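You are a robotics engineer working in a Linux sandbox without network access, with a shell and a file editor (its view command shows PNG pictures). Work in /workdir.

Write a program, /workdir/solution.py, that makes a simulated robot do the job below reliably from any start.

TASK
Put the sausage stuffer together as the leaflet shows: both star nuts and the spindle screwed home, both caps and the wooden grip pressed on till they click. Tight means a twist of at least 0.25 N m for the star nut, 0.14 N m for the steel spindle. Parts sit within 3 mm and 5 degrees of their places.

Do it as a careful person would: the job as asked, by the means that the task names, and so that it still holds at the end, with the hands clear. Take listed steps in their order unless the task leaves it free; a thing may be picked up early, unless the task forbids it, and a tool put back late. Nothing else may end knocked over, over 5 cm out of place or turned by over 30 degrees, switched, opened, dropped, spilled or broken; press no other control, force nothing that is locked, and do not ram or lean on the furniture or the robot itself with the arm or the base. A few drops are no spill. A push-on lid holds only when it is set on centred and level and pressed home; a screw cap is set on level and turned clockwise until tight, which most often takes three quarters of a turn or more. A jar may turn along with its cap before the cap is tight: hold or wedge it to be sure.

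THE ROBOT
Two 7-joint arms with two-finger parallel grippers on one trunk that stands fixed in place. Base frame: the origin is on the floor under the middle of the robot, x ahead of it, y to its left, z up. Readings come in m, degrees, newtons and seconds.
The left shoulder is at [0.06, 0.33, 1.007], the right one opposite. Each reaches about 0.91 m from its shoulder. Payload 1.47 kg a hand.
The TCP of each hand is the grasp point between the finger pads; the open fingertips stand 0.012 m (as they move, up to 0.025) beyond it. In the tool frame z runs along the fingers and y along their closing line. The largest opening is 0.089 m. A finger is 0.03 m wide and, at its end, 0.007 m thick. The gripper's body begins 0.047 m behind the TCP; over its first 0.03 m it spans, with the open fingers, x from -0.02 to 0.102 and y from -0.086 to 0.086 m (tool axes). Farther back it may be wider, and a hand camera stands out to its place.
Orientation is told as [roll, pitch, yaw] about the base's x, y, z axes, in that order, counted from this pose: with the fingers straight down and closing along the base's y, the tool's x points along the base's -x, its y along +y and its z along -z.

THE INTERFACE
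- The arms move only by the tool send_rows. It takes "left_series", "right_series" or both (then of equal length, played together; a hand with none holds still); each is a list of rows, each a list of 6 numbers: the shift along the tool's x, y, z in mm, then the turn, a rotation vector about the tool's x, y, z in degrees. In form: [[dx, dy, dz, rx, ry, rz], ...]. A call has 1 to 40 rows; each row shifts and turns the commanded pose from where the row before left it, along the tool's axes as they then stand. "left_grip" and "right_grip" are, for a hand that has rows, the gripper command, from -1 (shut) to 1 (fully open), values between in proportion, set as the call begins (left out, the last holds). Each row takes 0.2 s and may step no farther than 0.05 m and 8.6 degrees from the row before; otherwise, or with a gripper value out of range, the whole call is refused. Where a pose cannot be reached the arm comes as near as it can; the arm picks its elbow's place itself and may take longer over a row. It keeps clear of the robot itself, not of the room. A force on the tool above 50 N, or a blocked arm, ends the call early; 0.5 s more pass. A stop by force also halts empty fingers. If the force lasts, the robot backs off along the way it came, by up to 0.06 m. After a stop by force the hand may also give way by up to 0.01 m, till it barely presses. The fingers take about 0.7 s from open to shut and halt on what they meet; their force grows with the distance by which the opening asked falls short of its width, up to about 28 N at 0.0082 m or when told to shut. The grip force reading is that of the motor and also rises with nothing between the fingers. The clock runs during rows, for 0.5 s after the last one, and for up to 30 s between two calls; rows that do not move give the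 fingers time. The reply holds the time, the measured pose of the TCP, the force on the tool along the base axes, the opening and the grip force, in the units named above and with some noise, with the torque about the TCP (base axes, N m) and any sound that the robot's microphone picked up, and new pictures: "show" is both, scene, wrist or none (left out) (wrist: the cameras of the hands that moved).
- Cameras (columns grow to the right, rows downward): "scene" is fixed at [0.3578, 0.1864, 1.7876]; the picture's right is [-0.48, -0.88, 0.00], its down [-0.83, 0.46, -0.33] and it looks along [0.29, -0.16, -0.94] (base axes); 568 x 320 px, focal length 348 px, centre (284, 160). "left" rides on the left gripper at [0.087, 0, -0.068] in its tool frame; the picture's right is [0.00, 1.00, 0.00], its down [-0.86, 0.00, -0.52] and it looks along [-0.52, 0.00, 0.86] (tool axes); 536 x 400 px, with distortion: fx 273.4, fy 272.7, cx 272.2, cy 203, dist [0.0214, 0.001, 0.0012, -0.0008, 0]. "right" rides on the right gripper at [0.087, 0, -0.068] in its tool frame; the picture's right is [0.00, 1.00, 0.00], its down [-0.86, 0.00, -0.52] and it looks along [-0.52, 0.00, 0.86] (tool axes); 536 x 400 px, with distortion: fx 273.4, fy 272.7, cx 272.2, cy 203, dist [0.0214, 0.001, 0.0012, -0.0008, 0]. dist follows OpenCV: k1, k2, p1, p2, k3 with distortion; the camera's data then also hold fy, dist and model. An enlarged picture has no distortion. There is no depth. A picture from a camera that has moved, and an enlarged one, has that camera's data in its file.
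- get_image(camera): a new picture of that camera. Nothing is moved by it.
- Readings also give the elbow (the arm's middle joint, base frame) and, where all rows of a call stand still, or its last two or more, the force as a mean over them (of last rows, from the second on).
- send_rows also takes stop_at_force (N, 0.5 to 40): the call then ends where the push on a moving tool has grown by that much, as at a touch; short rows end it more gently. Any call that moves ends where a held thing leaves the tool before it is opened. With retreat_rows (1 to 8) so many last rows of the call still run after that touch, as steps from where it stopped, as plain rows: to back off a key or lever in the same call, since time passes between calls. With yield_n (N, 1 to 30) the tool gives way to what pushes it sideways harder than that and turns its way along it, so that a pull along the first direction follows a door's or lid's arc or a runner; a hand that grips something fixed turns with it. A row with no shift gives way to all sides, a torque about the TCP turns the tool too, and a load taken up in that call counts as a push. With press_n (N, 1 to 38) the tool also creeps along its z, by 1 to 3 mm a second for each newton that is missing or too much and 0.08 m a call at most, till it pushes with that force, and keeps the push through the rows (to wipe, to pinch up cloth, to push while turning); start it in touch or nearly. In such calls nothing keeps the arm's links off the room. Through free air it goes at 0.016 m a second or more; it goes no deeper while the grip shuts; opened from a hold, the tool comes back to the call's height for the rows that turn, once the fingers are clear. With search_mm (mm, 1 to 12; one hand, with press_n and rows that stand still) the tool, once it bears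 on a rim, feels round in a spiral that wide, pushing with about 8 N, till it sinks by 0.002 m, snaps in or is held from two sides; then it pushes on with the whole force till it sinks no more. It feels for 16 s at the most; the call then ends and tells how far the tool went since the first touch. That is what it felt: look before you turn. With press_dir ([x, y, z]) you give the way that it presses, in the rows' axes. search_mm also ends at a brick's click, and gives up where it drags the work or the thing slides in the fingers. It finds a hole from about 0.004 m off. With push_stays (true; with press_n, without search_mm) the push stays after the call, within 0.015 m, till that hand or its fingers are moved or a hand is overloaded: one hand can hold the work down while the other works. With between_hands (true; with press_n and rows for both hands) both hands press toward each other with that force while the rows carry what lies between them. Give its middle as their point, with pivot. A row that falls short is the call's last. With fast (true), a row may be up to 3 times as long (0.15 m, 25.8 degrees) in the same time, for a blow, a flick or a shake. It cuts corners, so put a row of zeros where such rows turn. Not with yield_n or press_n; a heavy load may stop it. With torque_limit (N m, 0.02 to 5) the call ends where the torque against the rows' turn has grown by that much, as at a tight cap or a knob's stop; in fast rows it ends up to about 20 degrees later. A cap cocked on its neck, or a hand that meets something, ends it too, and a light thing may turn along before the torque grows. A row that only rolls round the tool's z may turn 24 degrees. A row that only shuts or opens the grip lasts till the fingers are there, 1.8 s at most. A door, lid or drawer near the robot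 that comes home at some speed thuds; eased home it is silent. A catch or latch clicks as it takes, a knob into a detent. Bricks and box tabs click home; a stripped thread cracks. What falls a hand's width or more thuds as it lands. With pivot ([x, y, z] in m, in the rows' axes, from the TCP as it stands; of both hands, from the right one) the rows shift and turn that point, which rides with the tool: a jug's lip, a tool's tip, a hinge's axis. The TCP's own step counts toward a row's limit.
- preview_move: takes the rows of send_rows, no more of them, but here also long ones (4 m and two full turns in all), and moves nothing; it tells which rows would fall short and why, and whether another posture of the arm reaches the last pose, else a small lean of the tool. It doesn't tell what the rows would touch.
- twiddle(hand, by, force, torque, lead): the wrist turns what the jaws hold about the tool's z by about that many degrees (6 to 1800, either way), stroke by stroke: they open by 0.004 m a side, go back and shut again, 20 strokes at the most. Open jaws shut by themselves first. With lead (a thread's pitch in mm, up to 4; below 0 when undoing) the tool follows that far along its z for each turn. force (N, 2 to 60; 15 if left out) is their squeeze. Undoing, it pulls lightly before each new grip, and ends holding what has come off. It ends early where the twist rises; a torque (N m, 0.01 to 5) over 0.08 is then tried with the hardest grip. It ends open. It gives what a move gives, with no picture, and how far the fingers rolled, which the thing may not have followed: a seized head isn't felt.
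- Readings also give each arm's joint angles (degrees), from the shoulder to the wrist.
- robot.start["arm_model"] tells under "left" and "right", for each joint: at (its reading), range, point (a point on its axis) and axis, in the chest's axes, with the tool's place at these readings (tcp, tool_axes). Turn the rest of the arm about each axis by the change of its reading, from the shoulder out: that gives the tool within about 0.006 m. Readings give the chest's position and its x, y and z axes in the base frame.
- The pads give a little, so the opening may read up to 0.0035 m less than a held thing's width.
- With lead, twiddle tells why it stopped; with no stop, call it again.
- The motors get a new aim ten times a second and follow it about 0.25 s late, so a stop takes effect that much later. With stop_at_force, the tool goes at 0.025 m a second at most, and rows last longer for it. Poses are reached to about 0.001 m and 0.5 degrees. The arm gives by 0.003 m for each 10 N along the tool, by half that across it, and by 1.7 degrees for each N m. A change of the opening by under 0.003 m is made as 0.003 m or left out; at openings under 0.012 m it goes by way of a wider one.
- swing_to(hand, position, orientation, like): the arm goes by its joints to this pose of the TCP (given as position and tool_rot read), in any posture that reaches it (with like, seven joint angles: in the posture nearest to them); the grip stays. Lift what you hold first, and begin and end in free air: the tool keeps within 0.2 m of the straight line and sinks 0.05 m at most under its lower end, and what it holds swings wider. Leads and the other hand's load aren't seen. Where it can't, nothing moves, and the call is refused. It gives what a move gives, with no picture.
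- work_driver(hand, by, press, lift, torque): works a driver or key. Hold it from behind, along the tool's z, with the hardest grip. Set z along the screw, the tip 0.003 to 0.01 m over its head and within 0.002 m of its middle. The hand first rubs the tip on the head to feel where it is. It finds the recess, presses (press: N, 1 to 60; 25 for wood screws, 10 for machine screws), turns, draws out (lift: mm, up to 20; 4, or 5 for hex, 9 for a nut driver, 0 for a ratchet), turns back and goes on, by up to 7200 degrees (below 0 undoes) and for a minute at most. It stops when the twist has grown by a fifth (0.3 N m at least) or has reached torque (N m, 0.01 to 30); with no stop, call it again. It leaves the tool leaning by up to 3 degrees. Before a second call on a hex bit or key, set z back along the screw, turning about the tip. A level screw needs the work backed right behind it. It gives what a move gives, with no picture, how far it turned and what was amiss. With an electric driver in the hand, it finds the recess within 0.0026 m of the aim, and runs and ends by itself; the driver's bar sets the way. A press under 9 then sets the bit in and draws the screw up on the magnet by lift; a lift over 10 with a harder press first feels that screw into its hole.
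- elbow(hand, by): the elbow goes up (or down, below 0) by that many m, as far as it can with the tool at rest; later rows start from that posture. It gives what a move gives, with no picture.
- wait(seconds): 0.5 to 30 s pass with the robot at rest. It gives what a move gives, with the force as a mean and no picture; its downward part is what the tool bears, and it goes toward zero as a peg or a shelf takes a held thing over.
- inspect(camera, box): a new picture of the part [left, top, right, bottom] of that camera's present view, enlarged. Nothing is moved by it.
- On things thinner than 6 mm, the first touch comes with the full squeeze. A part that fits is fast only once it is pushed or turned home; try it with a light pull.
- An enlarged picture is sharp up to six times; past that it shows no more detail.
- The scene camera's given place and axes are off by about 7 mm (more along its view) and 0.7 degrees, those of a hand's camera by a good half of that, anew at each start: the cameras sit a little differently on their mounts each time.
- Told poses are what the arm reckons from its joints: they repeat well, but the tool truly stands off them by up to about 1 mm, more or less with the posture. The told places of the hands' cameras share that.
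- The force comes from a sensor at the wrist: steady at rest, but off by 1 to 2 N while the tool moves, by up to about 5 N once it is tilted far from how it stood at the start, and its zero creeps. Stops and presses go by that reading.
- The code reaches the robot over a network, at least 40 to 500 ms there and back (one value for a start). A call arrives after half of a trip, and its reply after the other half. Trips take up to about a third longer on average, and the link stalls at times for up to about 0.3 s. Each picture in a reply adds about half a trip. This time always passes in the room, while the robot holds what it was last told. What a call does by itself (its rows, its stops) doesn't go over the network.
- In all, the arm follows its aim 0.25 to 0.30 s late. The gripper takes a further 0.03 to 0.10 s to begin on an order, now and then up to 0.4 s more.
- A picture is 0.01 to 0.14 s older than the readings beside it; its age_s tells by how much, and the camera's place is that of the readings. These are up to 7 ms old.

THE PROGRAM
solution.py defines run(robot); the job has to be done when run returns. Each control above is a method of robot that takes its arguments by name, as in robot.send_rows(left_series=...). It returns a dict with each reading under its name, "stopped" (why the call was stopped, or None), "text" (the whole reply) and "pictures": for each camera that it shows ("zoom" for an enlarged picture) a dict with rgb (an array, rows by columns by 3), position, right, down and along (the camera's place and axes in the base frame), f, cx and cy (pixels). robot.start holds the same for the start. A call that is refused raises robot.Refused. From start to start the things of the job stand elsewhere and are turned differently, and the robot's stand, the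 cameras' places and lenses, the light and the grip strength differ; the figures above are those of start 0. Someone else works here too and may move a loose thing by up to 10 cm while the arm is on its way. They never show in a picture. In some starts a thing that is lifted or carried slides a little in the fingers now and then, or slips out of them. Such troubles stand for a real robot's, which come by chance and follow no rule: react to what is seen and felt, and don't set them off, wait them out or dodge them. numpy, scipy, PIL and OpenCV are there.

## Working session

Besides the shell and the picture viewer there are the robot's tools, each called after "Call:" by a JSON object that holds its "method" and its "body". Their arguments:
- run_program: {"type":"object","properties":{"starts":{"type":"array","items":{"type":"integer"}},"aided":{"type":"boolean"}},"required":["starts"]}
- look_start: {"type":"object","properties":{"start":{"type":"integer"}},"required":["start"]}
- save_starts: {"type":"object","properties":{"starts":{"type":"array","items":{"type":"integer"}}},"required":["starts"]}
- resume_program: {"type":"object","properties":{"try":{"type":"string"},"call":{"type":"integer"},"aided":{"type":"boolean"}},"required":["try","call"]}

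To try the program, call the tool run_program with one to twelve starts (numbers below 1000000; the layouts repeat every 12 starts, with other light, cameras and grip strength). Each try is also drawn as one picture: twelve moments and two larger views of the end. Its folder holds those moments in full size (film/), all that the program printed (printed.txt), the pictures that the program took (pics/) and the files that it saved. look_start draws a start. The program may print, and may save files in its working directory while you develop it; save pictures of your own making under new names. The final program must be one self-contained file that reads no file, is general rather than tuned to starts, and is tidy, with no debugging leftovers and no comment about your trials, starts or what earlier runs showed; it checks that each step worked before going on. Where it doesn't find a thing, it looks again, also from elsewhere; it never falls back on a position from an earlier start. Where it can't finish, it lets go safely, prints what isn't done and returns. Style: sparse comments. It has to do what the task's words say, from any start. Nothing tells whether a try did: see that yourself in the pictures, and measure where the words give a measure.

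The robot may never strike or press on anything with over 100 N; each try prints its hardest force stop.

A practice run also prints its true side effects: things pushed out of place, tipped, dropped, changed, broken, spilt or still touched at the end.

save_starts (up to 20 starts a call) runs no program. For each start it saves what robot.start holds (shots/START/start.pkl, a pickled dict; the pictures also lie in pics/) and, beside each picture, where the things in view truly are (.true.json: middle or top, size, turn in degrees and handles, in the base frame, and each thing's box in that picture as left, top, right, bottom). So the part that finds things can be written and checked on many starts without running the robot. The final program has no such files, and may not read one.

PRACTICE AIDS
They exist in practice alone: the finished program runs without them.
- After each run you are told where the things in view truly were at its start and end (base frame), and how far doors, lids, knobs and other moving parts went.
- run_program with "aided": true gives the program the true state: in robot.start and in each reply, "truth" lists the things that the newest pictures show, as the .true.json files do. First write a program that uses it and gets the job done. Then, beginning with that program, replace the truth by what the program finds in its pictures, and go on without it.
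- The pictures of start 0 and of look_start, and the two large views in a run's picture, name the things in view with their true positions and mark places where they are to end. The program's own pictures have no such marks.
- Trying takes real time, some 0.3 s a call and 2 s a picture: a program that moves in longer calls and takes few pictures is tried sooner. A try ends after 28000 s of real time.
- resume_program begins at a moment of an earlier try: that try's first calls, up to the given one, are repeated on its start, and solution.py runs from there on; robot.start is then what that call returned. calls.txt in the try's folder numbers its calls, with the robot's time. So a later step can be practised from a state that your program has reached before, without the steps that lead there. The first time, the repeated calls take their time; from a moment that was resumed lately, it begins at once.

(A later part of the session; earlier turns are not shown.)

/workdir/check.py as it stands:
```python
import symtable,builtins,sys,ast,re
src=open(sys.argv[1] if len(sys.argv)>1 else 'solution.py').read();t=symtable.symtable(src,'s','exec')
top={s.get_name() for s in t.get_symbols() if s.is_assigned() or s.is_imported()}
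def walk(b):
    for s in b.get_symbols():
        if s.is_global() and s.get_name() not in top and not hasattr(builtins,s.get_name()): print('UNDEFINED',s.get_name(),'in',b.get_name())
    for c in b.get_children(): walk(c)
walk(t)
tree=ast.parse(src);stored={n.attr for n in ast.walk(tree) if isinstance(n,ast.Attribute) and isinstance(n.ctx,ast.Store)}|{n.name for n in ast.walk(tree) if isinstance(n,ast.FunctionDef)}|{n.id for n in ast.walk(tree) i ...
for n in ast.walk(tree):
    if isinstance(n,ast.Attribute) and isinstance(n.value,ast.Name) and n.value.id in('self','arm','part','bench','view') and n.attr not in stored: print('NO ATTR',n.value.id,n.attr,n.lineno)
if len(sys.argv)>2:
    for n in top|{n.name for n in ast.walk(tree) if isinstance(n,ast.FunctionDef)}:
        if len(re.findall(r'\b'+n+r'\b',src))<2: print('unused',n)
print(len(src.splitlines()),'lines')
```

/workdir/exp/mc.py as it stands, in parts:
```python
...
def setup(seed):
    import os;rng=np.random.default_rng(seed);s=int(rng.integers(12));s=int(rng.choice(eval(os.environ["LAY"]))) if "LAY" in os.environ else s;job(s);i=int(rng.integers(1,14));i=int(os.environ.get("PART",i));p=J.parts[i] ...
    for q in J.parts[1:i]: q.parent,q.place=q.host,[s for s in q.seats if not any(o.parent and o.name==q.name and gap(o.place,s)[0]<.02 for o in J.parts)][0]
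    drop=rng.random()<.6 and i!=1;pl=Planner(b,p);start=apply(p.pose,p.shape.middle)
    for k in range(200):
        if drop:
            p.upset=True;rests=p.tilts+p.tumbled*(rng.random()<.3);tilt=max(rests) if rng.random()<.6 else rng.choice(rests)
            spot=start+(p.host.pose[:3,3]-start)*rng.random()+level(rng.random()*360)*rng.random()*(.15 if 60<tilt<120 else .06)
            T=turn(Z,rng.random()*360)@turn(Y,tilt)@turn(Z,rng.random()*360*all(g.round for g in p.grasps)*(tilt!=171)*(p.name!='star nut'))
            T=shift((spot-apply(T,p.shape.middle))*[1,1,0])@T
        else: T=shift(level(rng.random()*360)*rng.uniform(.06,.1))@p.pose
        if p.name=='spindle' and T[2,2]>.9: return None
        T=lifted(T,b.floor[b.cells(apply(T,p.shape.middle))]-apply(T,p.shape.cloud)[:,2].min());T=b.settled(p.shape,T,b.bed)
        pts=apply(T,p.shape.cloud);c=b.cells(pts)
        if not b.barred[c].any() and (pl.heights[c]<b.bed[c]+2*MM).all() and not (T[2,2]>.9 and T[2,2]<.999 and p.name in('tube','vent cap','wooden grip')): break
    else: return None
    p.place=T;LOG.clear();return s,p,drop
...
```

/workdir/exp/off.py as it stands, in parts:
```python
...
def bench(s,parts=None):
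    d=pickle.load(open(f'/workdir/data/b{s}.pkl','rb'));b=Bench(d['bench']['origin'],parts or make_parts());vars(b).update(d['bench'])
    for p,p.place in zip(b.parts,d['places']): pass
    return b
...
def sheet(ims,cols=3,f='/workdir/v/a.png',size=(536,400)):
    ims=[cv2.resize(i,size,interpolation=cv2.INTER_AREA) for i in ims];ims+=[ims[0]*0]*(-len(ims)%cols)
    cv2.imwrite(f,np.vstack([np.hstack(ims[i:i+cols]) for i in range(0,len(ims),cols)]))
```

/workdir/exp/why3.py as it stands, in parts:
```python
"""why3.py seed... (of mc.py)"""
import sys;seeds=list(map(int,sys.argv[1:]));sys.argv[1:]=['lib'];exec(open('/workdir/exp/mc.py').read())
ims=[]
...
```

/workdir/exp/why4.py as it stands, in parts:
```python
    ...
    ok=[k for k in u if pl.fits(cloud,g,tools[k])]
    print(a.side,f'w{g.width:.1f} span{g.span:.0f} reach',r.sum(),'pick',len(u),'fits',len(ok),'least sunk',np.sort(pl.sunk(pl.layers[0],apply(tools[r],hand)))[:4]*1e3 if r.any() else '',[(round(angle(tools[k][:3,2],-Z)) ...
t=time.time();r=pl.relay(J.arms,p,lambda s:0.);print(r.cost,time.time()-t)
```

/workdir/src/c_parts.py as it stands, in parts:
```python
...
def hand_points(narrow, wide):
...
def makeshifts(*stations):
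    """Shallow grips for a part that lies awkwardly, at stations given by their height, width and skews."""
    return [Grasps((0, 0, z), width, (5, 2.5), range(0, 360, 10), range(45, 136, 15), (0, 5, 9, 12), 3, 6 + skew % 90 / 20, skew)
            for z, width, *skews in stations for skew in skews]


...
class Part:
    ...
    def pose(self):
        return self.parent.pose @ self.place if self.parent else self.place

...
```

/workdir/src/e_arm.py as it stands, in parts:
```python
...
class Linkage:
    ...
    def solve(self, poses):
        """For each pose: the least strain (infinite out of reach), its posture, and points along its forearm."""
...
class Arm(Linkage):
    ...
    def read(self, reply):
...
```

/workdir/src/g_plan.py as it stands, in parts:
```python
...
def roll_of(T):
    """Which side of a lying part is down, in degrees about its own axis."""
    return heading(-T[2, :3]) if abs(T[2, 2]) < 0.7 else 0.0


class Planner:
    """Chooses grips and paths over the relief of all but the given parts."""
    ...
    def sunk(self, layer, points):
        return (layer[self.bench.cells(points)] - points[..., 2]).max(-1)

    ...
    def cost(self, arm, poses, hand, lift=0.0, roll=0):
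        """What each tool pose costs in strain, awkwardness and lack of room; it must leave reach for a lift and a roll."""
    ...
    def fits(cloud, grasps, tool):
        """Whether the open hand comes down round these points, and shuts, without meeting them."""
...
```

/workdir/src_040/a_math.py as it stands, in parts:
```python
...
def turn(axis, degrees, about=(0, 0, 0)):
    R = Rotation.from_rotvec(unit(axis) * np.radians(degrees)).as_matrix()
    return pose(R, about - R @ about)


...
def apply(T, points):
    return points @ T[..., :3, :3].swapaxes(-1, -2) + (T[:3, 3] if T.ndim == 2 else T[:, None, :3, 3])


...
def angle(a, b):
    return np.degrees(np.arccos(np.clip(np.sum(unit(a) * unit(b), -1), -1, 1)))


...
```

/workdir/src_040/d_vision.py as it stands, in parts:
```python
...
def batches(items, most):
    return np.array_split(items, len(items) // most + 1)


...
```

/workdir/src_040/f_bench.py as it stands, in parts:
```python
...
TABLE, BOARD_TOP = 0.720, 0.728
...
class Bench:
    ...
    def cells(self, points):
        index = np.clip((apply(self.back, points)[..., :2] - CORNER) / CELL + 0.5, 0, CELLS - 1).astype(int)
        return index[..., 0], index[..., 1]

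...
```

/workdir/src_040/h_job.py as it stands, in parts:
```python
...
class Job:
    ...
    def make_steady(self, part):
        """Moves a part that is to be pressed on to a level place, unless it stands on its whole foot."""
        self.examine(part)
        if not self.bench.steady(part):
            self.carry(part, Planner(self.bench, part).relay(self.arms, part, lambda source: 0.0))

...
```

```bash
cd /workdir && cat > exp/why6.py <<'E'
"""why6.py seed... (of mc.py)"""
import sys;seeds=list(map(int,sys.argv[1:]));sys.argv[1:]=['lib'];exec(open('/workdir/exp/mc.py').read())
ims=[]
for seed in seeds:
  s,p,drop=setup(seed)
  if p.name=='vent cap': J.make_steady(p.host)
  pl=Planner(J.bench,p);print('##',seed,p.name,(p.pose[:3,3]*1e3).round(),p.pose[:3,2])
  cloud=apply(p.pose,p.shape.cloud)
  for a in J.arms:
    for g in makeshifts(*p.stations):
      tools=p.pose@turn(Z,roll_of(p.pose)*g.round)@g.poses;tools=tools[(np.abs(tools[:,2,1])<.72)&(tools[:,2,2]<.1)]
      hand=hand_points(g.width,g.opening);pk=pl.cost(a,tools,hand,.04);u=np.flatnonzero(np.isfinite(pk))
      st=np.concatenate([a.solve(t)[0] for t in batches(tools,200)]);r=np.isfinite(st)
      ok=[k for k in u if pl.fits(cloud,g,tools[k])]
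      if r.any():
        su=pl.sunk(pl.layers[0],apply(tools[r],hand));k=su.argmin();pts=apply(tools[r][k],hand);w=(pl.layers[0][J.bench.cells(pts)]-pts[:,2]).argmax()
        print(a.side,f'w{g.width:.1f} span{g.span:.0f} reach',r.sum(),'least tilt',angle(tools[r][:,:3,2],-Z).min().round(),'pick',len(u),'fits',len(ok),'least sunk',np.sort(su)[:3]*1e3,'at',(hand[w]*1e3).round())
  im=cv2.cvtColor(np.uint8(np.clip(np.sqrt(np.maximum(pl.heights-TABLE,0))*450+40,0,255)),cv2.COLOR_GRAY2BGR);im[J.bench.barred,0]=120;im[J.bench.cells(apply(p.pose,p.shape.dense))]=(0,0,255);im=im[::-1,::-1].copy();cv2.putText(im,str(seed),(10,40),0,1.2,(0,255,0),2);ims.append(im)
sheet(ims,2,size=(792,450))
E
export OMP_NUM_THREADS=1 OPENBLAS_NUM_THREADS=1; PART=3 python3 exp/why6.py 11 20 25 30 32
```

```text
## 11 vent cap [ 678. -140.  735.] [0.69 0.73 0.  ]
right w14.0 span14 reach 1076 least tilt 0.0 pick 0 fits 0 least sunk [12.63 12.86 12.86] at [-17. -14.   2.]
right w14.0 span32 reach 2558 least tilt 0.0 pick 0 fits 0 least sunk [3.73 3.83 7.14] at [17. 26. 20.]
right w14.0 span14 reach 1042 least tilt 0.0 pick 0 fits 0 least sunk [5.16 5.16 5.41] at [17. 17.  9.]
right w26.0 span26 reach 4784 least tilt 0.0 pick 0 fits 0 least sunk [28.81 28.81 28.81] at [-17.  23.  20.]
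right w26.0 span33 reach 4772 least tilt 0.0 pick 0 fits 0 least sunk [24.44 24.44 24.64] at [-17.  23.  16.]
left w14.0 span14 reach 462 least tilt 20.0 pick 0 fits 0 least sunk [12.86 12.86 13.14] at [17. 17. 20.]
left w14.0 span32 reach 1434 least tilt 19.0 pick 0 fits 0 least sunk [ 9.47 10.84 10.84] at [-17. -26.  20.]
left w14.0 span14 reach 460 least tilt 20.0 pick 0 fits 0 least sunk [5.16 5.16 5.41] at [17. 17.  9.]
left w26.0 span26 reach 3288 least tilt 15.0 pick 0 fits 0 least sunk [28.81 28.81 28.81] at [-17.  23.  20.]
left w26.0 span33 reach 3282 least tilt 11.0 pick 0 fits 0 least sunk [24.44 24.44 24.64] at [-17.  23.  16.]
## 20 vent cap [662. -20. 727.] [ 1.   -0.09  0.  ]
right w14.0 span14 reach 964 least tilt 0.0 pick 0 fits 0 least sunk [12.07 13.28 13.28] at [-17. -10.  23.]
right w14.0 span32 reach 2243 least tilt 0.0 pick 0 fits 0 least sunk [13.92 16.04 17.08] at [-17. -15.  23.]
right w14.0 span14 reach 932 least tilt 0.0 pick 0 fits 0 least sunk [13.93 15.88 16.05] at [-17. -17.  23.]
right w26.0 span26 reach 4276 least tilt 0.0 pick 0 fits 0 least sunk [14.77 14.77 14.77] at [ 17. -23.  12.]
right w26.0 span33 reach 4296 least tilt 0.0 pick 0 fits 0 least sunk [7.96 7.96 8.43] at [-2. 26. 23.]
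left w14.0 span14 reach 858 least tilt 0.0 pick 0 fits 0 least sunk [12.07 13.28 13.28] at [-17. -10.  23.]
left w14.0 span32 reach 2018 least tilt 0.0 pick 0 fits 0 least sunk [13.92 16.04 17.08] at [-17. -15.  23.]
left w14.0 span14 reach 836 least tilt 0.0 pick 0 fits 0 least sunk [13.93 15.88 16.05] at [-17. -17.  23.]
left w26.0 span26 reach 4048 least tilt 0.0 pick 0 fits 0 least sunk [29.14 29.14 29.14] at [ 73.  -6. -59.]
left w26.0 span33 reach 3828 least tilt 0.0 pick 0 fits 0 least sunk [11.61 11.61 11.8 ] at [-2. 26. 23.]
## 25 vent cap [ 854. -157.  727.] [ 0.23 -0.97  0.  ]
right w14.0 span14 reach 240 least tilt 30.0 pick 0 fits 0 least sunk [6.52 6.52 7.64] at [-17. -17.  23.]
right w14.0 span32 reach 1014 least tilt 27.0 pick 0 fits 0 least sunk [5.34 5.34 6.08] at [-17. -26.  23.]
right w14.0 span14 reach 244 least tilt 30.0 pick 0 fits 0 least sunk [4.95 4.95 5.62] at [-17. -17.  23.]
right w26.0 span26 reach 2916 least tilt 20.0 pick 0 fits 0 least sunk [-1.23 -1.23 -1.23] at [-17. -23.  23.]
right w26.0 span33 reach 2915 least tilt 20.0 pick 0 fits 0 least sunk [0.04 0.04 1.22] at [17. 26. 23.]
## 30 vent cap [610. 148. 727.] [0.77 0.64 0.  ]
right w14.0 span14 reach 756 least tilt 15.0 pick 0 fits 0 least sunk [4.95 4.95 5.34] at [17. 17. 23.]
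right w14.0 span32 reach 1781 least tilt 14.0 pick 0 fits 0 least sunk [4.18 4.18 4.49] at [17. 26. 23.]
right w14.0 span14 reach 748 least tilt 15.0 pick 0 fits 0 least sunk [2.5  2.5  3.23] at [17. 17. 23.]
right w26.0 span33 reach 310 least tilt 5.0 pick 0 fits 0 least sunk [ 6.75  6.75 12.47] at [ 17. -26.  23.]
left w14.0 span14 reach 1460 least tilt 0.0 pick 0 fits 0 least sunk [1.42 1.42 1.42] at [17. 17. 23.]
left w14.0 span32 reach 3318 least tilt 0.0 pick 0 fits 0 least sunk [1.89 1.89 2.7 ] at [-17.  26.  23.]
left w14.0 span14 reach 1432 least tilt 0.0 pick 0 fits 0 least sunk [1.42 1.42 1.42] at [17. 17. 23.]
left w26.0 span26 reach 5084 least tilt 0.0 pick 0 fits 0 least sunk [5.4 5.4 5.4] at [ 17. -23.  23.]
left w26.0 span33 reach 5110 least tilt 0.0 pick 0 fits 0 least sunk [1.38 1.38 2.29] at [ 17. -26.  23.]
## 32 vent cap [790. 104. 727.] [-0.47 -0.88  0.  ]
right w14.0 span14 reach 250 least tilt 31.0 pick 0 fits 0 least sunk [101.72 101.72 105.6 ] at [ -9. -24.  14.]
right w14.0 span32 reach 568 least tilt 30.0 pick 0 fits 0 least sunk [108.07 108.6  109.53] at [-17. -22.  23.]
right w14.0 span14 reach 304 least tilt 31.0 pick 0 fits 0 least sunk [ 96.99  97.9  103.54] at [  5.  33. -18.]
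left w14.0 span14 reach 564 least tilt 10.0 pick 0 fits 0 least sunk [107.79 107.79 108.06] at [ -9. -24.  14.]
left w14.0 span32 reach 1582 least tilt 10.0 pick 0 fits 0 least sunk [14.76 16.75 29.25] at [ 17. -26.  23.]
left w14.0 span14 reach 584 least tilt 10.0 pick 0 fits 0 least sunk [ 96.99  97.9  103.66] at [  5.  33. -18.]
left w26.0 span26 reach 3456 least tilt 10.0 pick 0 fits 0 least sunk [59.07 59.07 59.07] at [ 22.  -7. -33.]
left w26.0 span33 reach 3443 least tilt 10.0 pick 0 fits 0 least sunk [59.07 59.07 59.07] at [ 22.   0. -33.]
```

View /workdir/v/a.png

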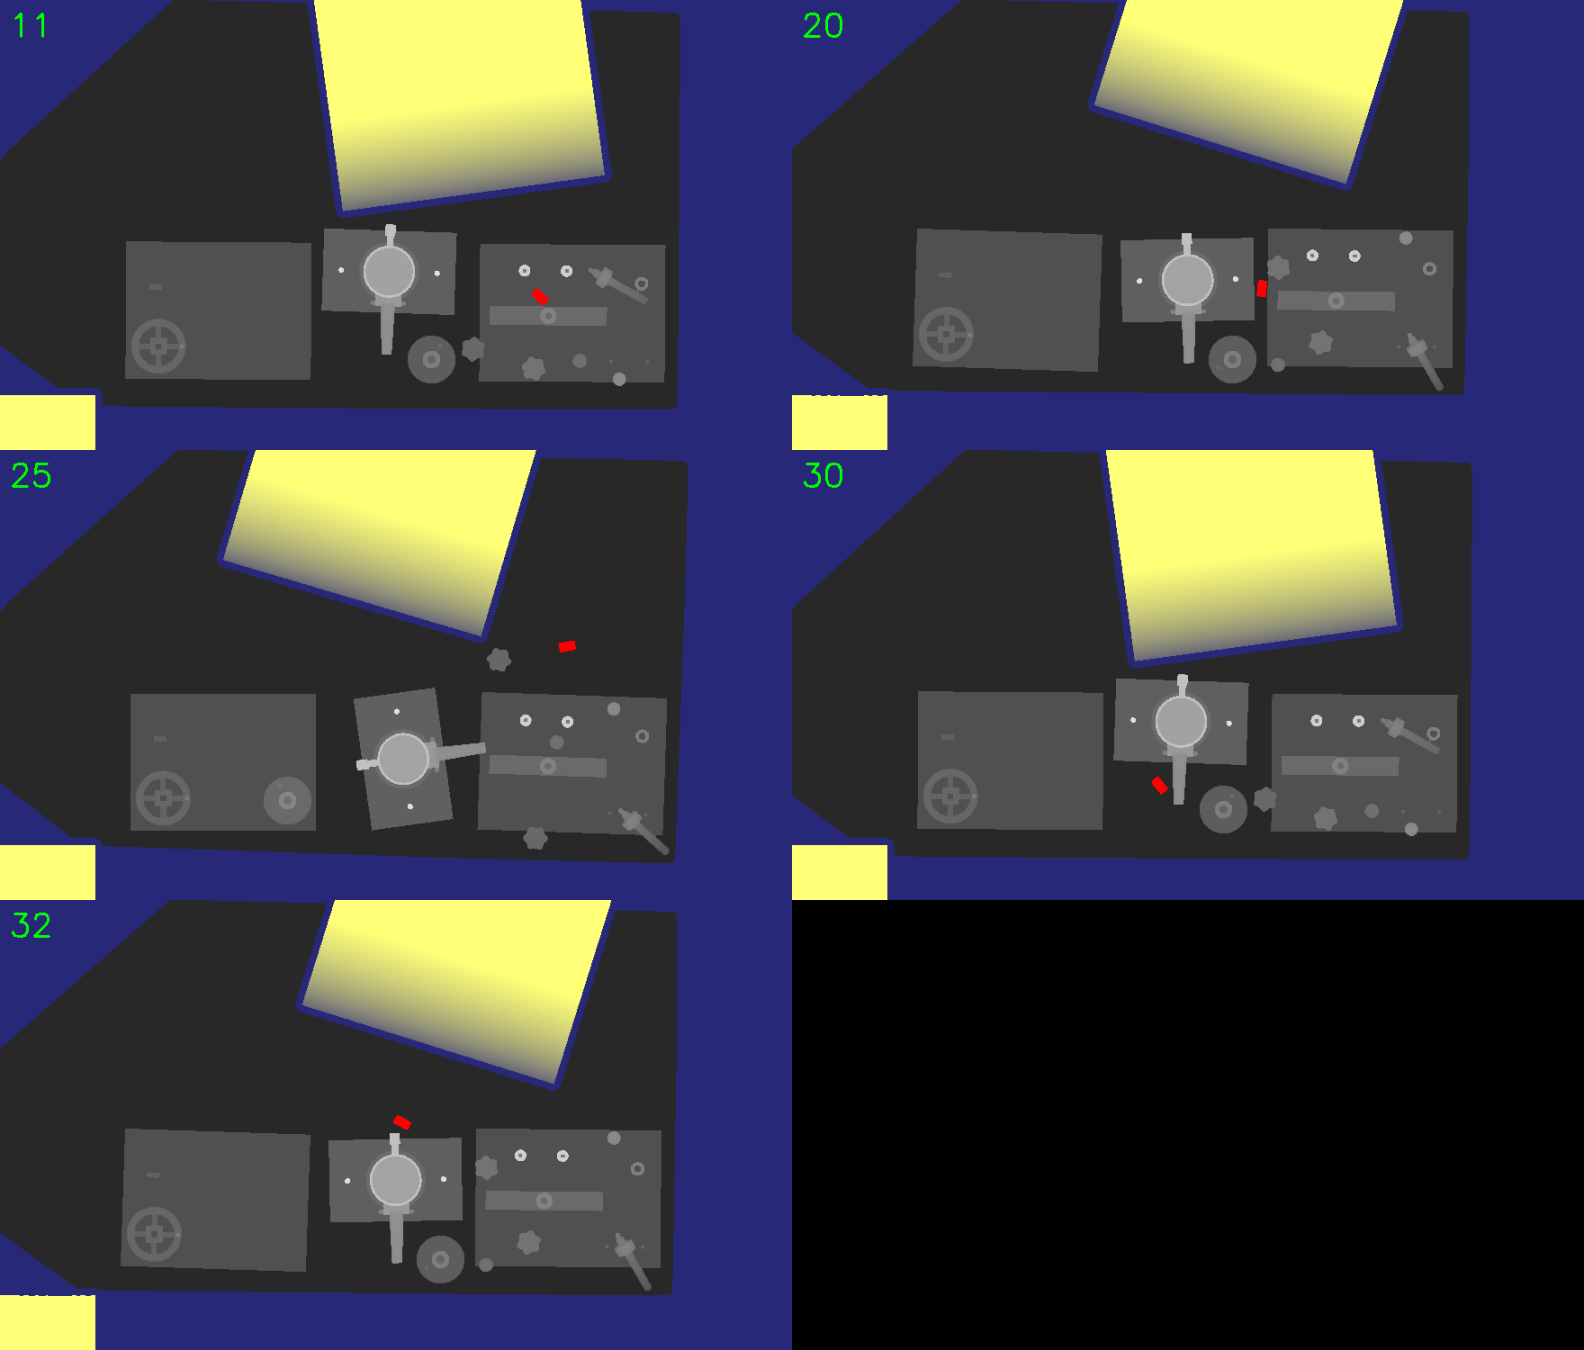

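```bash
cd /workdir && python3 build.py final && python3 check.py solution.py x; wc solution.py; awk 'length>125' solution.py | wc -l; cat build.py; ls runs | tail -5
```

```text
1974 lines
1974 lines
  1974  13334 106355 solution.py
19
"""build.py [final] [until=NAME] [resume=RUN:CALL] [trial=FILE]"""
import sys,glob,os
o=dict((a.split('=')+[1])[:2] for a in sys.argv[1:])
s=''.join(open(f).read().strip('\n')+'\n\n\n' for f in sorted(glob.glob('/workdir/src/*.py'))).rstrip()+'\n'
if 'final' not in o:
    r=o.get('resume') and glob.glob('/workdir/runs/%s*/**/ck%s.pkl'%tuple(o['resume'].split(':')),recursive=True)[0]
    s+=f"\nUNTIL={o.get('until')!r};RESUME={r!r};JOB=None;MOST={o.get('most',4)}\n"+open('/workdir/exp/dev.py').read()+(open(o['trial']).read() if 'trial' in o else '')
open('/workdir/solution.py','w').write(s);os.system(r'python3 /workdir/check.py /workdir/solution.py | grep -v "UNDEFINED trial\|UNDEFINED prepare"')
040_start231
040_start234
040_start235
040_start236
041_start234
```

```bash
cd /workdir && cat src/h_job.py
```

```text
# ---------------------------------------------------------------- the job

HIGH = 1.10
FIRM = 28
ATTEMPTS = 6
# Offsets at which to feel for a seat: along the host's x and y, and round the seat at the part's rim, in mm.
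WRIGGLE = None
POKES = [(0, 0, 0), (0, 0, 0), WRIGGLE, (0, 1, 0), (0, -1, 0), (1.2, 0, 1.5), (-1.2, 0, -1.5), (0.6, 2, 0), (-0.6, -2, 0),
         WRIGGLE]
WIDE_POKES = [(*reach * level(140 * k)[:2], (0, 2, -2)[k % 3]) for k, reach in enumerate(np.linspace(1.5, 3.2, 12))]


def find_bench(views):
    """The frame of the two blue boards, x away from the robot, or None if the views show too little of them."""
    places = raised(lattice(np.arange(-20, 220), np.arange(-220, 220)) * 0.005, BOARD_TOP)
    blue = np.any([(view.likeness("blue", places) > 0.3) & view.shows(places) for view in views], 0)
    blue = np.uint8(blue & (norm(places[:, :2]) > 0.4)).reshape(-1, 440)
    for operation, radius in ((cv2.MORPH_OPEN, 1), (cv2.MORPH_CLOSE, 5), (cv2.MORPH_OPEN, 5)):
        blue = cv2.morphologyEx(blue, operation, disc(radius))
    if blue.sum() < 500:
        return None
    corners = raised(cv2.boxPoints(cv2.minAreaRect(np.float32(places[blue.ravel() > 0, :2]))), 0)
    side, middle = max(corners[1:3] - corners[:2], key=norm), corners.mean(0)
    return frame(Z, side * np.sign(np.cross(middle, side)[2]), middle) if 0.7 < norm(side) < 1.1 else None


class Job:
    def __init__(self, robot):
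        self.robot, self.parts = robot, make_parts()
        self.arms = [Arm(robot, "right"), Arm(robot, "left")]
        self.bench = Bench(np.eye(4), self.parts)
        self.active = self.handled = None
        self.surveys, self.troubles = 0, (Trouble, ValueError, robot.Refused)

    # ------------------------------------------------------------ moving about

    def use(self, arm):
        """Parks the other arm, or with None both."""
        if self.active not in (None, arm):
            self.travel(self.active, self.active.rest)
        self.active = arm

    def travel(self, arm, goal):
        """Goes to a pose over all that is in the way; if the posture has to change, by way of a swing high up."""
        planner, goal = Planner(self.bench, arm.held), arm.drawn_in(goal)
        for swung in (False, True):
            if swung:
                height = HIGH + (arm.held.shape.radius if arm.held else 0)
                arm.climb(height - arm.aim[2, 3])
                if arm.tool[2, 3] < height - 0.08:
                    break
                upward = arm.upward(goal, height - goal[2, 3])
                postures = arm.follow(arm.solve(goal)[1][0], upward) or arm.solve(upward[-1])[1]
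                arm.swing(upward[-1], postures[-1])
            path = planner.route(arm, goal, not swung)
            if path:
                arm.glide(*path)
                if alike(arm.tool, path[-1], 6, 3):
                    return
        raise Trouble(f"the {arm.side} arm found no way")

    def rise(self, arm):
        """Lifts the hand, with what it holds, clear of all that is under it."""
        arm.climb(max(Planner(self.bench, arm.held).headroom(arm, arm.aim), 0), length=0.01)

    # ------------------------------------------------------------ looking

    def begin(self):
        """Parks the arms, finds the boards and keeps the arms that reach them."""
        for arm in self.arms:
            arm.climb(HIGH - arm.aim[2, 3])
        for arm in sorted(self.arms, key=lambda arm: -arm.tool[1, 3] * arm.shoulder[1]):
            self.travel(arm, arm.rest)
        picture = self.robot.get_image(camera="scene")["pictures"]["scene"]
        views = [View(picture, camera_of(picture))]
        for arm, bearing in product(self.arms, (-25, 10, 45)):
            if find_bench(views) is None:
                self.use(arm)
                spot = arm.shoulder * [1, 1, 0] + 0.58 * level(bearing * np.sign(arm.shoulder[1])) + TABLE * Z
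                self.travel(arm, self.vantage(arm, spot, 0))
                views.append(arm.view_of(*arm.panorama()))
        origin = find_bench(views)
        if origin is None:
            raise Trouble("the boards were not found")
        self.bench = Bench(origin, self.parts)
        distances = [norm((arm.shoulder - origin[:3, 3])[:2]) for arm in self.arms]
        self.arms = [arm for arm, distance in zip(self.arms, distances) if distance <= max(0.8, min(distances))]

    def vantage(self, arm, spot, roll, height=0.43):
        """A tool pose from which the hand's camera looks down on the spot."""
        ways = lattice(np.arange(0, 360, 20), [1, 10, 20, 30, 40], [0, 180])
        looks = level(ways[:, 0]) * np.tan(np.radians(ways[:, 1:2])) - Z
        poses = [frame(look, level(heading(self.bench.origin[:3, 0]) + roll + flip), spot - height * look) @ inv(MOUNT)
                 for look, flip in zip(looks, ways[:, 2])]
        return poses[np.argmin(arm.solve(np.array(poses))[0] + (ways[:, 1] / 20) ** 2)]

    def panoramas(self):
        """Views of the whole bench, from other vantages each time."""
        self.surveys += 1
        sign, views = (-1) ** self.surveys, []
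        width = 0.4 + 0.05 * ((self.surveys - 1) // 2 % 3)
        stations = zip([0.02, -0.04, 0.09, -0.04, 0.09, 0.0][::sign], np.linspace(-width, width, 6), [20, -20, 0, 20, 0, -20])
        for arm, share in zip(self.arms, np.array_split(list(stations), len(self.arms))):
            self.use(arm)
            shots = []
            for x, y, roll in share:
                self.travel(arm, self.vantage(arm, apply(self.bench.origin, np.array([x, y, TABLE])), roll * sign))
                arm.jaws(OPEN)
                shots.append(arm.panorama())
            arm.calibrate([picture for picture, _ in shots])
            views += [arm.view_of(*shot) for shot in shots]
            arm.gains = np.median([view.gains for view in views[-len(shots):]], 0)
        return views

    def survey(self):
        if not self.bench.boards:
            self.begin()
        for _ in range(2):
            self.bench.update(self.panoramas())
            if all(part.place is not None for part in self.parts) and all(arm.calibrated for arm in self.arms):
                break

    def approach(self, arm, part, goal, afresh=False):
        """Brings the hand, or what it holds, to hover at a pose in a part's frame, and measures the part from two sides."""
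        views, cloud = [], part.shape.cloud
        aside = norm((cloud - goal[:3, 3]) @ part.pose[:2, :3].T)
        for points in (cloud, cloud if afresh else cloud[aside < aside.min() + 0.06]):
            T = part.pose @ goal @ inv(arm.hold)
            if not views:
                focus = part.top_under((part.pose @ goal)[:3, 3])
                T = Planner(self.bench, arm.held).beside(arm, lifted(T, 0.04), 0.09 if afresh else 0.045, focus)
            self.travel(arm, arm.backed(T, apply(part.pose, points)))
            if arm.held:
                self.measure_hold(arm)
            views.append(arm.look(apply(part.pose, points)))
            self.measure(part, views, afresh)
        if not afresh and norm((arm.aim @ arm.hold - part.pose @ goal)[:2, 3]) > 0.015:
            self.travel(arm, part.pose @ goal @ inv(arm.hold))

    def examine(self, part):
        """Takes a close look at a loose part."""
        spot = apply(part.pose, part.shape.middle)
        arm = min(self.arms, key=lambda arm: norm(spot - arm.shoulder) - 0.05 * (arm is self.active))
        self.use(arm)
        self.approach(arm, part, inv(part.pose) @ self.vantage(arm, spot, 0, 0.19 + part.shape.radius / 2), afresh=True)

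    def measure(self, part, views, afresh=False):
        """Corrects the pose of a part, and of what it is fitted to; afresh, it also tries the other ways it could lie."""
        bench, root, held = self.bench, part.root, self.active.held
        others = bench.others(part, held)
        clear = [view for view in views if view.covers([(part.shape, part.pose)], bench.others(held))]
        if len(views) == 1 and (afresh or not clear):
            return
        whole, motion = bench.registered(root, views, bench.others(root, held))
        if afresh:
            support, T = max(bench.rated(part, motion @ part.pose, views, others, 0.7 * FOUND),
                             bench.seek(part, views, 0.7 * FOUND), key=first)
        else:
            firmness = leeway([0.7, 0.7, 0.05], [0.05, 0.05, 3]) if part.parent else leeway([3, 3, 0.05], [0.05, 0.05, 5])
            support, T = bench.fitted(part, motion @ part.pose, views, firmness, others)
        each = [bench.fitted(part, T, [view], leeway([0.5] * 3, [0.05] * 3), others, reaches=(1.2, 0.7))[0]
                for view in clear if support]
        if support <= (0 if afresh else SEEN) or (each and each[-1] < each[0] / 2):
            if len(views) == 1 and support > SEEN / 2:
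                return
            if not (held and part.parent and whole > 2 * SEEN):
                raise Trouble(f"the {part.name} is not where it was", part)
            T = motion @ part.pose
        root.place = motion @ root.place
        part.place = inv(part.parent.pose) @ T if part.parent else T

    def measure_hold(self, arm):
        """Corrects where the part sits between the fingers. The larger a change, the clearer it has to show."""
        part, T, span = arm.held, arm.tool @ arm.hold, np.arange(-30, 30.1, 1.5) * MM
        view, screens = arm.look(apply(T, part.shape.cloud), 0.02), self.bench.others(part)
        view.screens.pop()
        group = partial(self.bench.group, part)
        expected = len(view.edges(group(T), screens, 1000)[0]) + 1

        def merit(support, S):
            return (support - SEEN) * min(len(view.edges(group(S), screens, 1000)[0]) / (0.8 * expected), 1)

        offsets = lattice(span, [0], span) @ arm.tool[:3, :3].T
        offsets = offsets[(offsets[:, 2] < 0.013) & (norm(offsets[:, :2]) < 0.013)]
        turned = [arm.tool @ turn(Y, swing) @ arm.hold for swing in range(-36, 37, 4)]
        turned += [T @ turn(Z, roll) for roll in range(-20, 21, 5) if roll and part.folds]
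        scans = [(score, motion @ S) for S in turned for score, motion in [scan(group(S), offsets, [view], screens)]]
        slid = max(scans, key=lambda trial: merit(*trial))[1]
        fits = [refine(group(start), [view], leeway(*slack, arm.tool), screens, reaches, sway=0.0005)
                for start, reaches, *slack in ((T, REACHES[-2:], [0.1, 0.3, 0.1], [0.3, 0.3, 0.3]),
                                               (T, REACHES, [0.6, 0.3, 0.6], [0.7, 3, 1.5]),
                                               (slid, REACHES, [4, 0.3, 4], [1.5, 3, 1.5]))]
        if max(map(first, fits)) < 1.3 * SEEN:
            raise Trouble(f"the {part.name} is not in the fingers as it was")
        best = np.argmax([merit(*fit) - 0.04 * rank for rank, fit in enumerate(fits)])
        arm.hold = inv(arm.tool) @ fits[best][1]

    def check(self, arm, part):
        """Makes sure by sight that a fitted part is down on its seat, and notes how it is turned there."""
        home, views = part.host.pose @ part.seat, []
        points = apply(home, part.shape.cloud)
        for aside in (0, 0.04, -0.08):
            self.travel(arm, arm.backed(lifted(arm.aim, abs(aside) / 2) @ shift(Y * aside), points))
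            views.append(arm.look(points))
            if aside:
                support, T = self.bench.seated(part, views)
                if support > 1.3 * SEEN and T[2, 3] - home[2, 3] < 3.5 * MM:
                    return part.lodge(T, 0)
        raise Trouble(f"the {part.name} is not down on its seat")

    # ------------------------------------------------------------ handling

    def hover(self, part, move):
        """Brings the hand just above a tool pose on a part."""
        arm, grasps = move.arm, move.grasps
        if arm is None:
            raise Trouble(f"no hand reaches the {part.name}")
        self.use(arm)
        arm.jaws(grasps.opening * MM)
        clear = Planner(self.bench).clearing(apply(part.pose @ move.grasp, hand_points(grasps.width, grasps.opening)))
        self.approach(arm, part, inv(part.pose) @ lifted(part.pose @ move.grasp, clear))
        arm.glide(lifted(part.pose @ move.grasp, clear))

    def straddle(self, part, move):
        self.hover(part, move)
        self.handled = part
        move.arm.glide(part.pose @ move.grasp, length=3 * MM, stop_at_force=8)
        move.arm.room = move.grasps.opening * MM

    def grip(self, part, move):
        move.arm.jaws(0)
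        if not -4.5 < move.arm.width / MM - move.grasps.width < 2:
            move.arm.settle()
        if not -4.5 < move.arm.width / MM - move.grasps.width < 2:
            raise Trouble(f"the {part.name} was not gripped", part)

    def pick(self, part, move):
        arm = move.arm
        self.straddle(part, move)
        self.grip(part, move)
        arm.settle()
        arm.take(part, inv(move.hold))
        arm.glide(lifted(arm.aim, 0.025), length=5 * MM, stop_at_force=14)
        self.measure_hold(arm)
        if not alike(inv(arm.hold), move.hold, 8, 15):
            raise Trouble(f"the {part.name} slid in the fingers")

    def release(self, arm):
        arm.take(None)
        arm.jaws(arm.room)
        arm.room = None
        self.rise(arm)

    def set_down(self, arm, T):
        self.travel(arm, lifted(T, 0.03) @ inv(arm.hold))
        with suppress(Trouble):
            self.measure_hold(arm)
        if arm.held:
            arm.move(*(lifted(T, height * MM) @ inv(arm.hold) for height in (25, -8)), length=1.5 * MM, stop_at_force=3)
            arm.held.place = T
        self.release(arm)

    def let_go(self):
        """After a mishap: sets down what is in the hand and lifts the hand clear."""
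        arm = self.active
        if arm and arm.held:
            self.rise(arm)
            self.set_down(arm, Planner(self.bench, arm.held).parking(arm))
        elif arm and arm.room:
            self.release(arm)
        elif arm:
            self.rise(arm)

    def carry(self, part, relay):
        self.pick(part, relay.move)
        self.set_down(relay.move.arm, relay.stop)
        self.examine(part)

    def make_steady(self, part):
        """Moves a part that is to be pressed on to a level place, unless it stands on its whole foot."""
        self.examine(part)
        if not self.bench.steady(part):
            self.carry(part, Planner(self.bench, part).relay(self.arms, part, lambda source: 0.0))

    def plan(self, part):
        """Chooses a free seat for a part and the move there. The part may first be set down elsewhere or turned over."""
        taken = [other.place[:3, 3] for other in self.parts if other.name == part.name and other.parent]
        seats = np.array([seat for seat in part.seats if all(norm(seat[:3, 3] - spot) > 0.02 for spot in taken)])
        extra, planner = part.bias * (np.arange(len(seats)) > 0), Planner(self.bench, part)

        def direct(source):
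            return planner.choose(self.arms, part, source, part.host.pose @ seats, part.entry, extra, part.first_turn)

        def averted(source):
            return source[:3, 2] @ unit((source[:3, 3] - np.mean([arm.shoulder for arm in self.arms], 0)) * [1, 1, 0])

        def onward(source):
            return min(direct(source).cost, 20 + angle(source[:3, 2], Z) / 6 + 3 * max(averted(source), 0))

        for relays_left in (3, 2, 1, 0):
            if part.shape is TUBE and averted(part.pose) > 0.2:
                part.place = part.pose @ turn(X, 180, TUBE.middle)
            move = direct(part.pose)
            relay = planner.relay(self.arms, part, onward) if relays_left and move.cost > EASY else Relay()
            if relay.cost + 2 >= move.cost:
                part.seat = seats[move.index or 0]
                return move
            self.carry(part, relay)

    # ------------------------------------------------------------ fitting

    def offer(self, move, part):
        """Brings the held part just above the mouth of its seat, as the hand's camera sees both."""
        arm, host = move.arm, part.host
        self.approach(arm, host, lifted(part.seat, part.entry + 0.015))
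        goal, hand = host.pose @ part.seat @ inv(arm.hold), hand_points(move.grasps.width, move.grasps.opening)
        if not alike(inv(arm.hold), move.hold, 4, 7) and np.isinf(Planner(self.bench, part).cost(arm, goal, hand)):
            raise Trouble(f"the {part.name} has slid too far in the fingers")
        arm.move(*(lifted(goal, part.entry + above * MM) for above in (12, 5)), length=5 * MM, stop_at_force=8)

    def wriggle(self, arm, T):
        """Works the held part about the line to a pose under a light push, so that it slips off any ledge."""
        start, radius = at_height(T @ inv(arm.hold), arm.tool[2, 3]), arm.held.shape.radius
        sways = [np.r_[level(45 * k) * level(20 * k)[1], T[:3, 2] * level(30 * k)[1] / radius] * MM for k in range(19)]
        arm.run([nudged(start, sway, T[:3, 3]) for sway in sways], press_n=4.5, press_dir=(-start[2, :3]).tolist())

    def lower(self, arm, T, short):
        """Sinks the held part till it is at most `short` above a pose, poking about where it last made headway."""
        part, seat, lowest, pokes = arm.held, T, arm.held.entry, POKES + WIDE_POKES
        while pokes:
            poke, *pokes = pokes
            x, y, spin = poke or (0, 0, 0)
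            tried = nudged(T, np.r_[part.host.pose[:3, :3] @ mm(x, y, 0), T[:3, 2] * spin * MM / part.shape.radius], T[:3, 3])
            if x or y:
                arm.glide(at_height(tried @ inv(arm.hold), arm.tool[2, 3] + 3 * MM))
            if poke is WRIGGLE:
                self.measure_hold(arm)
                self.wriggle(arm, T)
            else:
                arm.move(lifted(tried, short - 6 * MM) @ inv(arm.hold), length=2 * MM, stop_at_force=4, yield_n=2)
            miss = (arm.tool @ arm.hold - tried)[:3, 3]
            if norm((arm.tool @ arm.hold - seat)[:2, 3]) > 6 * MM:
                raise Trouble(f"the {part.name} went down beside its seat")
            if miss[2] < short:
                return
            if miss[2] < lowest - 2.5 * MM:
                lowest, T = miss[2], shift(miss * [1, 1, 0]) @ tried
                pokes = POKES + WIDE_POKES if lowest > part.entry / 4 else POKES
                arm.glide(at_height(T @ inv(arm.hold), arm.tool[2, 3]))
        if lowest > part.entry / 4:
            raise Trouble(f"the {part.name} did not go in")

    def press(self, arm, tare):
        """Pushes down, harder and harder and giving way to the sides, till a click is heard. Gives the last push."""
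        start, deepest = arm.aim, arm.tool[2, 3] - 8 * MM
        for _ in range(25):
            push = arm.force - tare
            if arm.clicked or push[2] > FIRM or arm.tool[2, 3] < deepest:
                break
            arm.run([shift(mm(*0.4 * push[:2], -2)) @ arm.aim])
        arm.glide(at_height(start, arm.tool[2, 3]), length=5 * MM)
        return push[2]

    def holds_fast(self, arm):
        """Tries the gripped part with a light pull."""
        start, was = arm.aim, arm.tool[2, 3]
        arm.glide(at_height(start, was + 3.5 * MM))
        fast = arm.tool[2, 3] - was < 1.5 * MM
        arm.glide(at_height(start, was))
        return fast

    def start_thread(self, arm, part, T):
        """Gives the held part its first turn, so that it stays on its thread. Gives its pose then."""
        for _ in range(3):
            start, spins = lifted(arm.aim, -1.5 * MM), np.linspace(0, arm.free_turn(T[:3, 3], part.first_turn), 11)
            arm.run([turn(Z, -spin, T[:3, 3]) @ start for spin in spins], torque_limit=0.3)
            if self.holds_fast(arm):
                return T @ turn(Z, -spins[-1])
            arm.glide(*(turn(Z, -spin, T[:3, 3]) @ lifted(start, 6 * MM) for spin in spins[::-1]))
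            self.lower(arm, T, part.thread.length + MM)
        raise Trouble(f"the thread of the {part.name} did not take")

    def insert(self, arm, part):
        T, tare = part.host.pose @ part.seat, arm.force
        arm.clicked = False
        self.lower(arm, T, part.proud + 2.5 * MM)
        if part.first_turn:
            T = self.start_thread(arm, part, T)
        if part.clicks:
            self.press(arm, tare)
        part.fast = part.clicks and arm.clicked
        part.lodge(T, 0 if part.fast else part.proud)
        self.release(arm)

    def push_home(self, part):
        """Presses on the top of a part with the shut fingertips. One that bears the full push is home already."""
        move = Planner(self.bench, part).touch(self.arms, part)
        self.hover(part, move)
        arm, tare = move.arm, move.arm.force
        arm.clicked = False
        arm.move(lifted(part.pose @ move.grasp, -2 * MM), length=2 * MM, stop_at_force=4)
        part.fast = self.press(arm, tare) > FIRM or arm.clicked
        self.rise(arm)
        if not part.fast:
            raise Trouble(f"the {part.name} did not click")

    def tighten(self, arm, path, axis, torque):
        """Turns on step by step till the twist, read at rest, reaches the torque twice."""
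        reached = 0
        for T in path:
            arm.glide(T)
            reached += arm.twist(axis) > torque
            if reached == 2:
                break
        return reached == 2

    def screw(self, part):
        """Turns a part that sits on its thread clockwise, stroke by stroke, till it is down and tight."""
        _, pitch, torque = part.thread
        short = part.place[2, 3] - part.seats[0][2, 3]
        planner = Planner(self.bench, part)
        moves = {stroke: planner.choose(self.arms, part, part.pose, lifted(part.pose, -short)[None], short, stroke=stroke)
                 for stroke in (30, 60, 120, 180, 240)}
        longest, move = min(moves.items(), key=lambda item: item[1].cost + 240 / item[0])
        self.straddle(part, move)
        arm, axis = move.arm, part.pose[:3, 3]
        start, stops, allowed = lifted(arm.aim, -short), 0, (1.3 * short + 2 * MM) / pitch * 360 + 6 * longest
        while allowed > 0:
            stroke = arm.free_turn(axis, longest)
            allowed -= stroke
            tare, free = arm.twist(axis), arm.force
            self.grip(part, move)
            push = arm.force - free
            spins = np.linspace(0, stroke, stroke // (4 if stops or short < 1.5 * MM else 8) + 2)
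            drops = np.minimum(pitch * spins / 360, short) + MM
            path = [turn(Z, -spin, axis) @ lifted(start, short - drop) for spin, drop in zip(spins, drops)]
            if stops % 2:
                part.fast = self.tighten(arm, path[1:12], axis, tare + torque * max(1.6 - 0.1 * stops, 1.1))
                stops += 1
            elif arm.run(path, torque_limit=torque + 0.03):
                stops += 1
            else:
                drift = (push + arm.force - free) * mm(0.1, 0.1, 0)
                axis, start, stops = axis + drift, shift(drift) @ start, 0
            spin = (heading(start[:3, 1]) - heading(arm.tool[:3, 1]) + 20) % 360 - 20
            short = 0.0 if part.fast else max(short - pitch * spin / 360, 0)
            part.place = at_height(part.place, part.seats[0][2, 3] + short) @ turn(Z, -spin)
            if part.fast:
                return self.release(arm)
            arm.jaws(arm.room)
            back = np.linspace(spin, 0, int(abs(spin) / 16) + 2)
            arm.glide(*(turn(Z, -spin, axis) @ lifted(start, short) for spin in back), degrees=20, fast=True)
        raise Trouble(f"the {part.name} did not come tight")

    def fit(self, part):
        for needed in (part, part.host.root):
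            if needed.place is None:
                raise Trouble(f"the {needed.name} was not found")
        if not part.parent:
            if part.host.grasps and not part.host.parent:
                self.make_steady(part.host)
            self.examine(part)
            part.lodge_if_seated()
        if not part.parent:
            move = self.plan(part)
            self.pick(part, move)
            self.offer(move, part)
            self.insert(move.arm, part)
        if part.thread and not part.fast:
            self.screw(part)
        if part.clicks and not part.fast:
            self.push_home(part)
        self.check(self.active, part)

    def undone(self, part, missed):
        """What has to be fitted again after work on this part: a cap heard to pop off, or a part gone from its seat."""
        previous, popped = self.parts[self.parts.index(part) - 1], any(arm.popped for arm in self.arms)
        for arm in self.arms:
            arm.popped = False
        if popped and previous.clicks:
            previous.fast, missed = False, previous
        elif not (missed and missed.parent and not missed.fast and part.mishaps > 1):
            return []
        missed.dislodge()
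        return [missed]

    def assemble(self):
        """Fits the parts in order, looking over the bench anew after each mishap. Gives those that are left."""
        left, went_well = self.parts[1:], False
        while left and left[0].mishaps < ATTEMPTS:
            part, missed = left[0], None
            try:
                if not went_well:
                    self.let_go()
                    self.survey()
                self.fit(part)
                left, went_well = left[1:], True
            except self.troubles as trouble:
                print(f"Looking again: {trouble}")
                part.mishaps, went_well, missed = part.mishaps + 1, False, getattr(trouble, "part", None)
                self.bench.doubt(missed)
                part.dislodge()
                if self.handled:
                    self.handled.upset = True
                    self.bench.snags.append(self.active.tool)
            left = self.undone(part, missed) + left
        for step in (self.let_go, lambda: self.use(None)):
            with suppress(*self.troubles):
                step()
        return left


def run(robot):
    left = Job(robot).assemble()
    print("Not fitted: " + ", ".join(part.name for part in left) if left else "The stuffer is put together.")
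```

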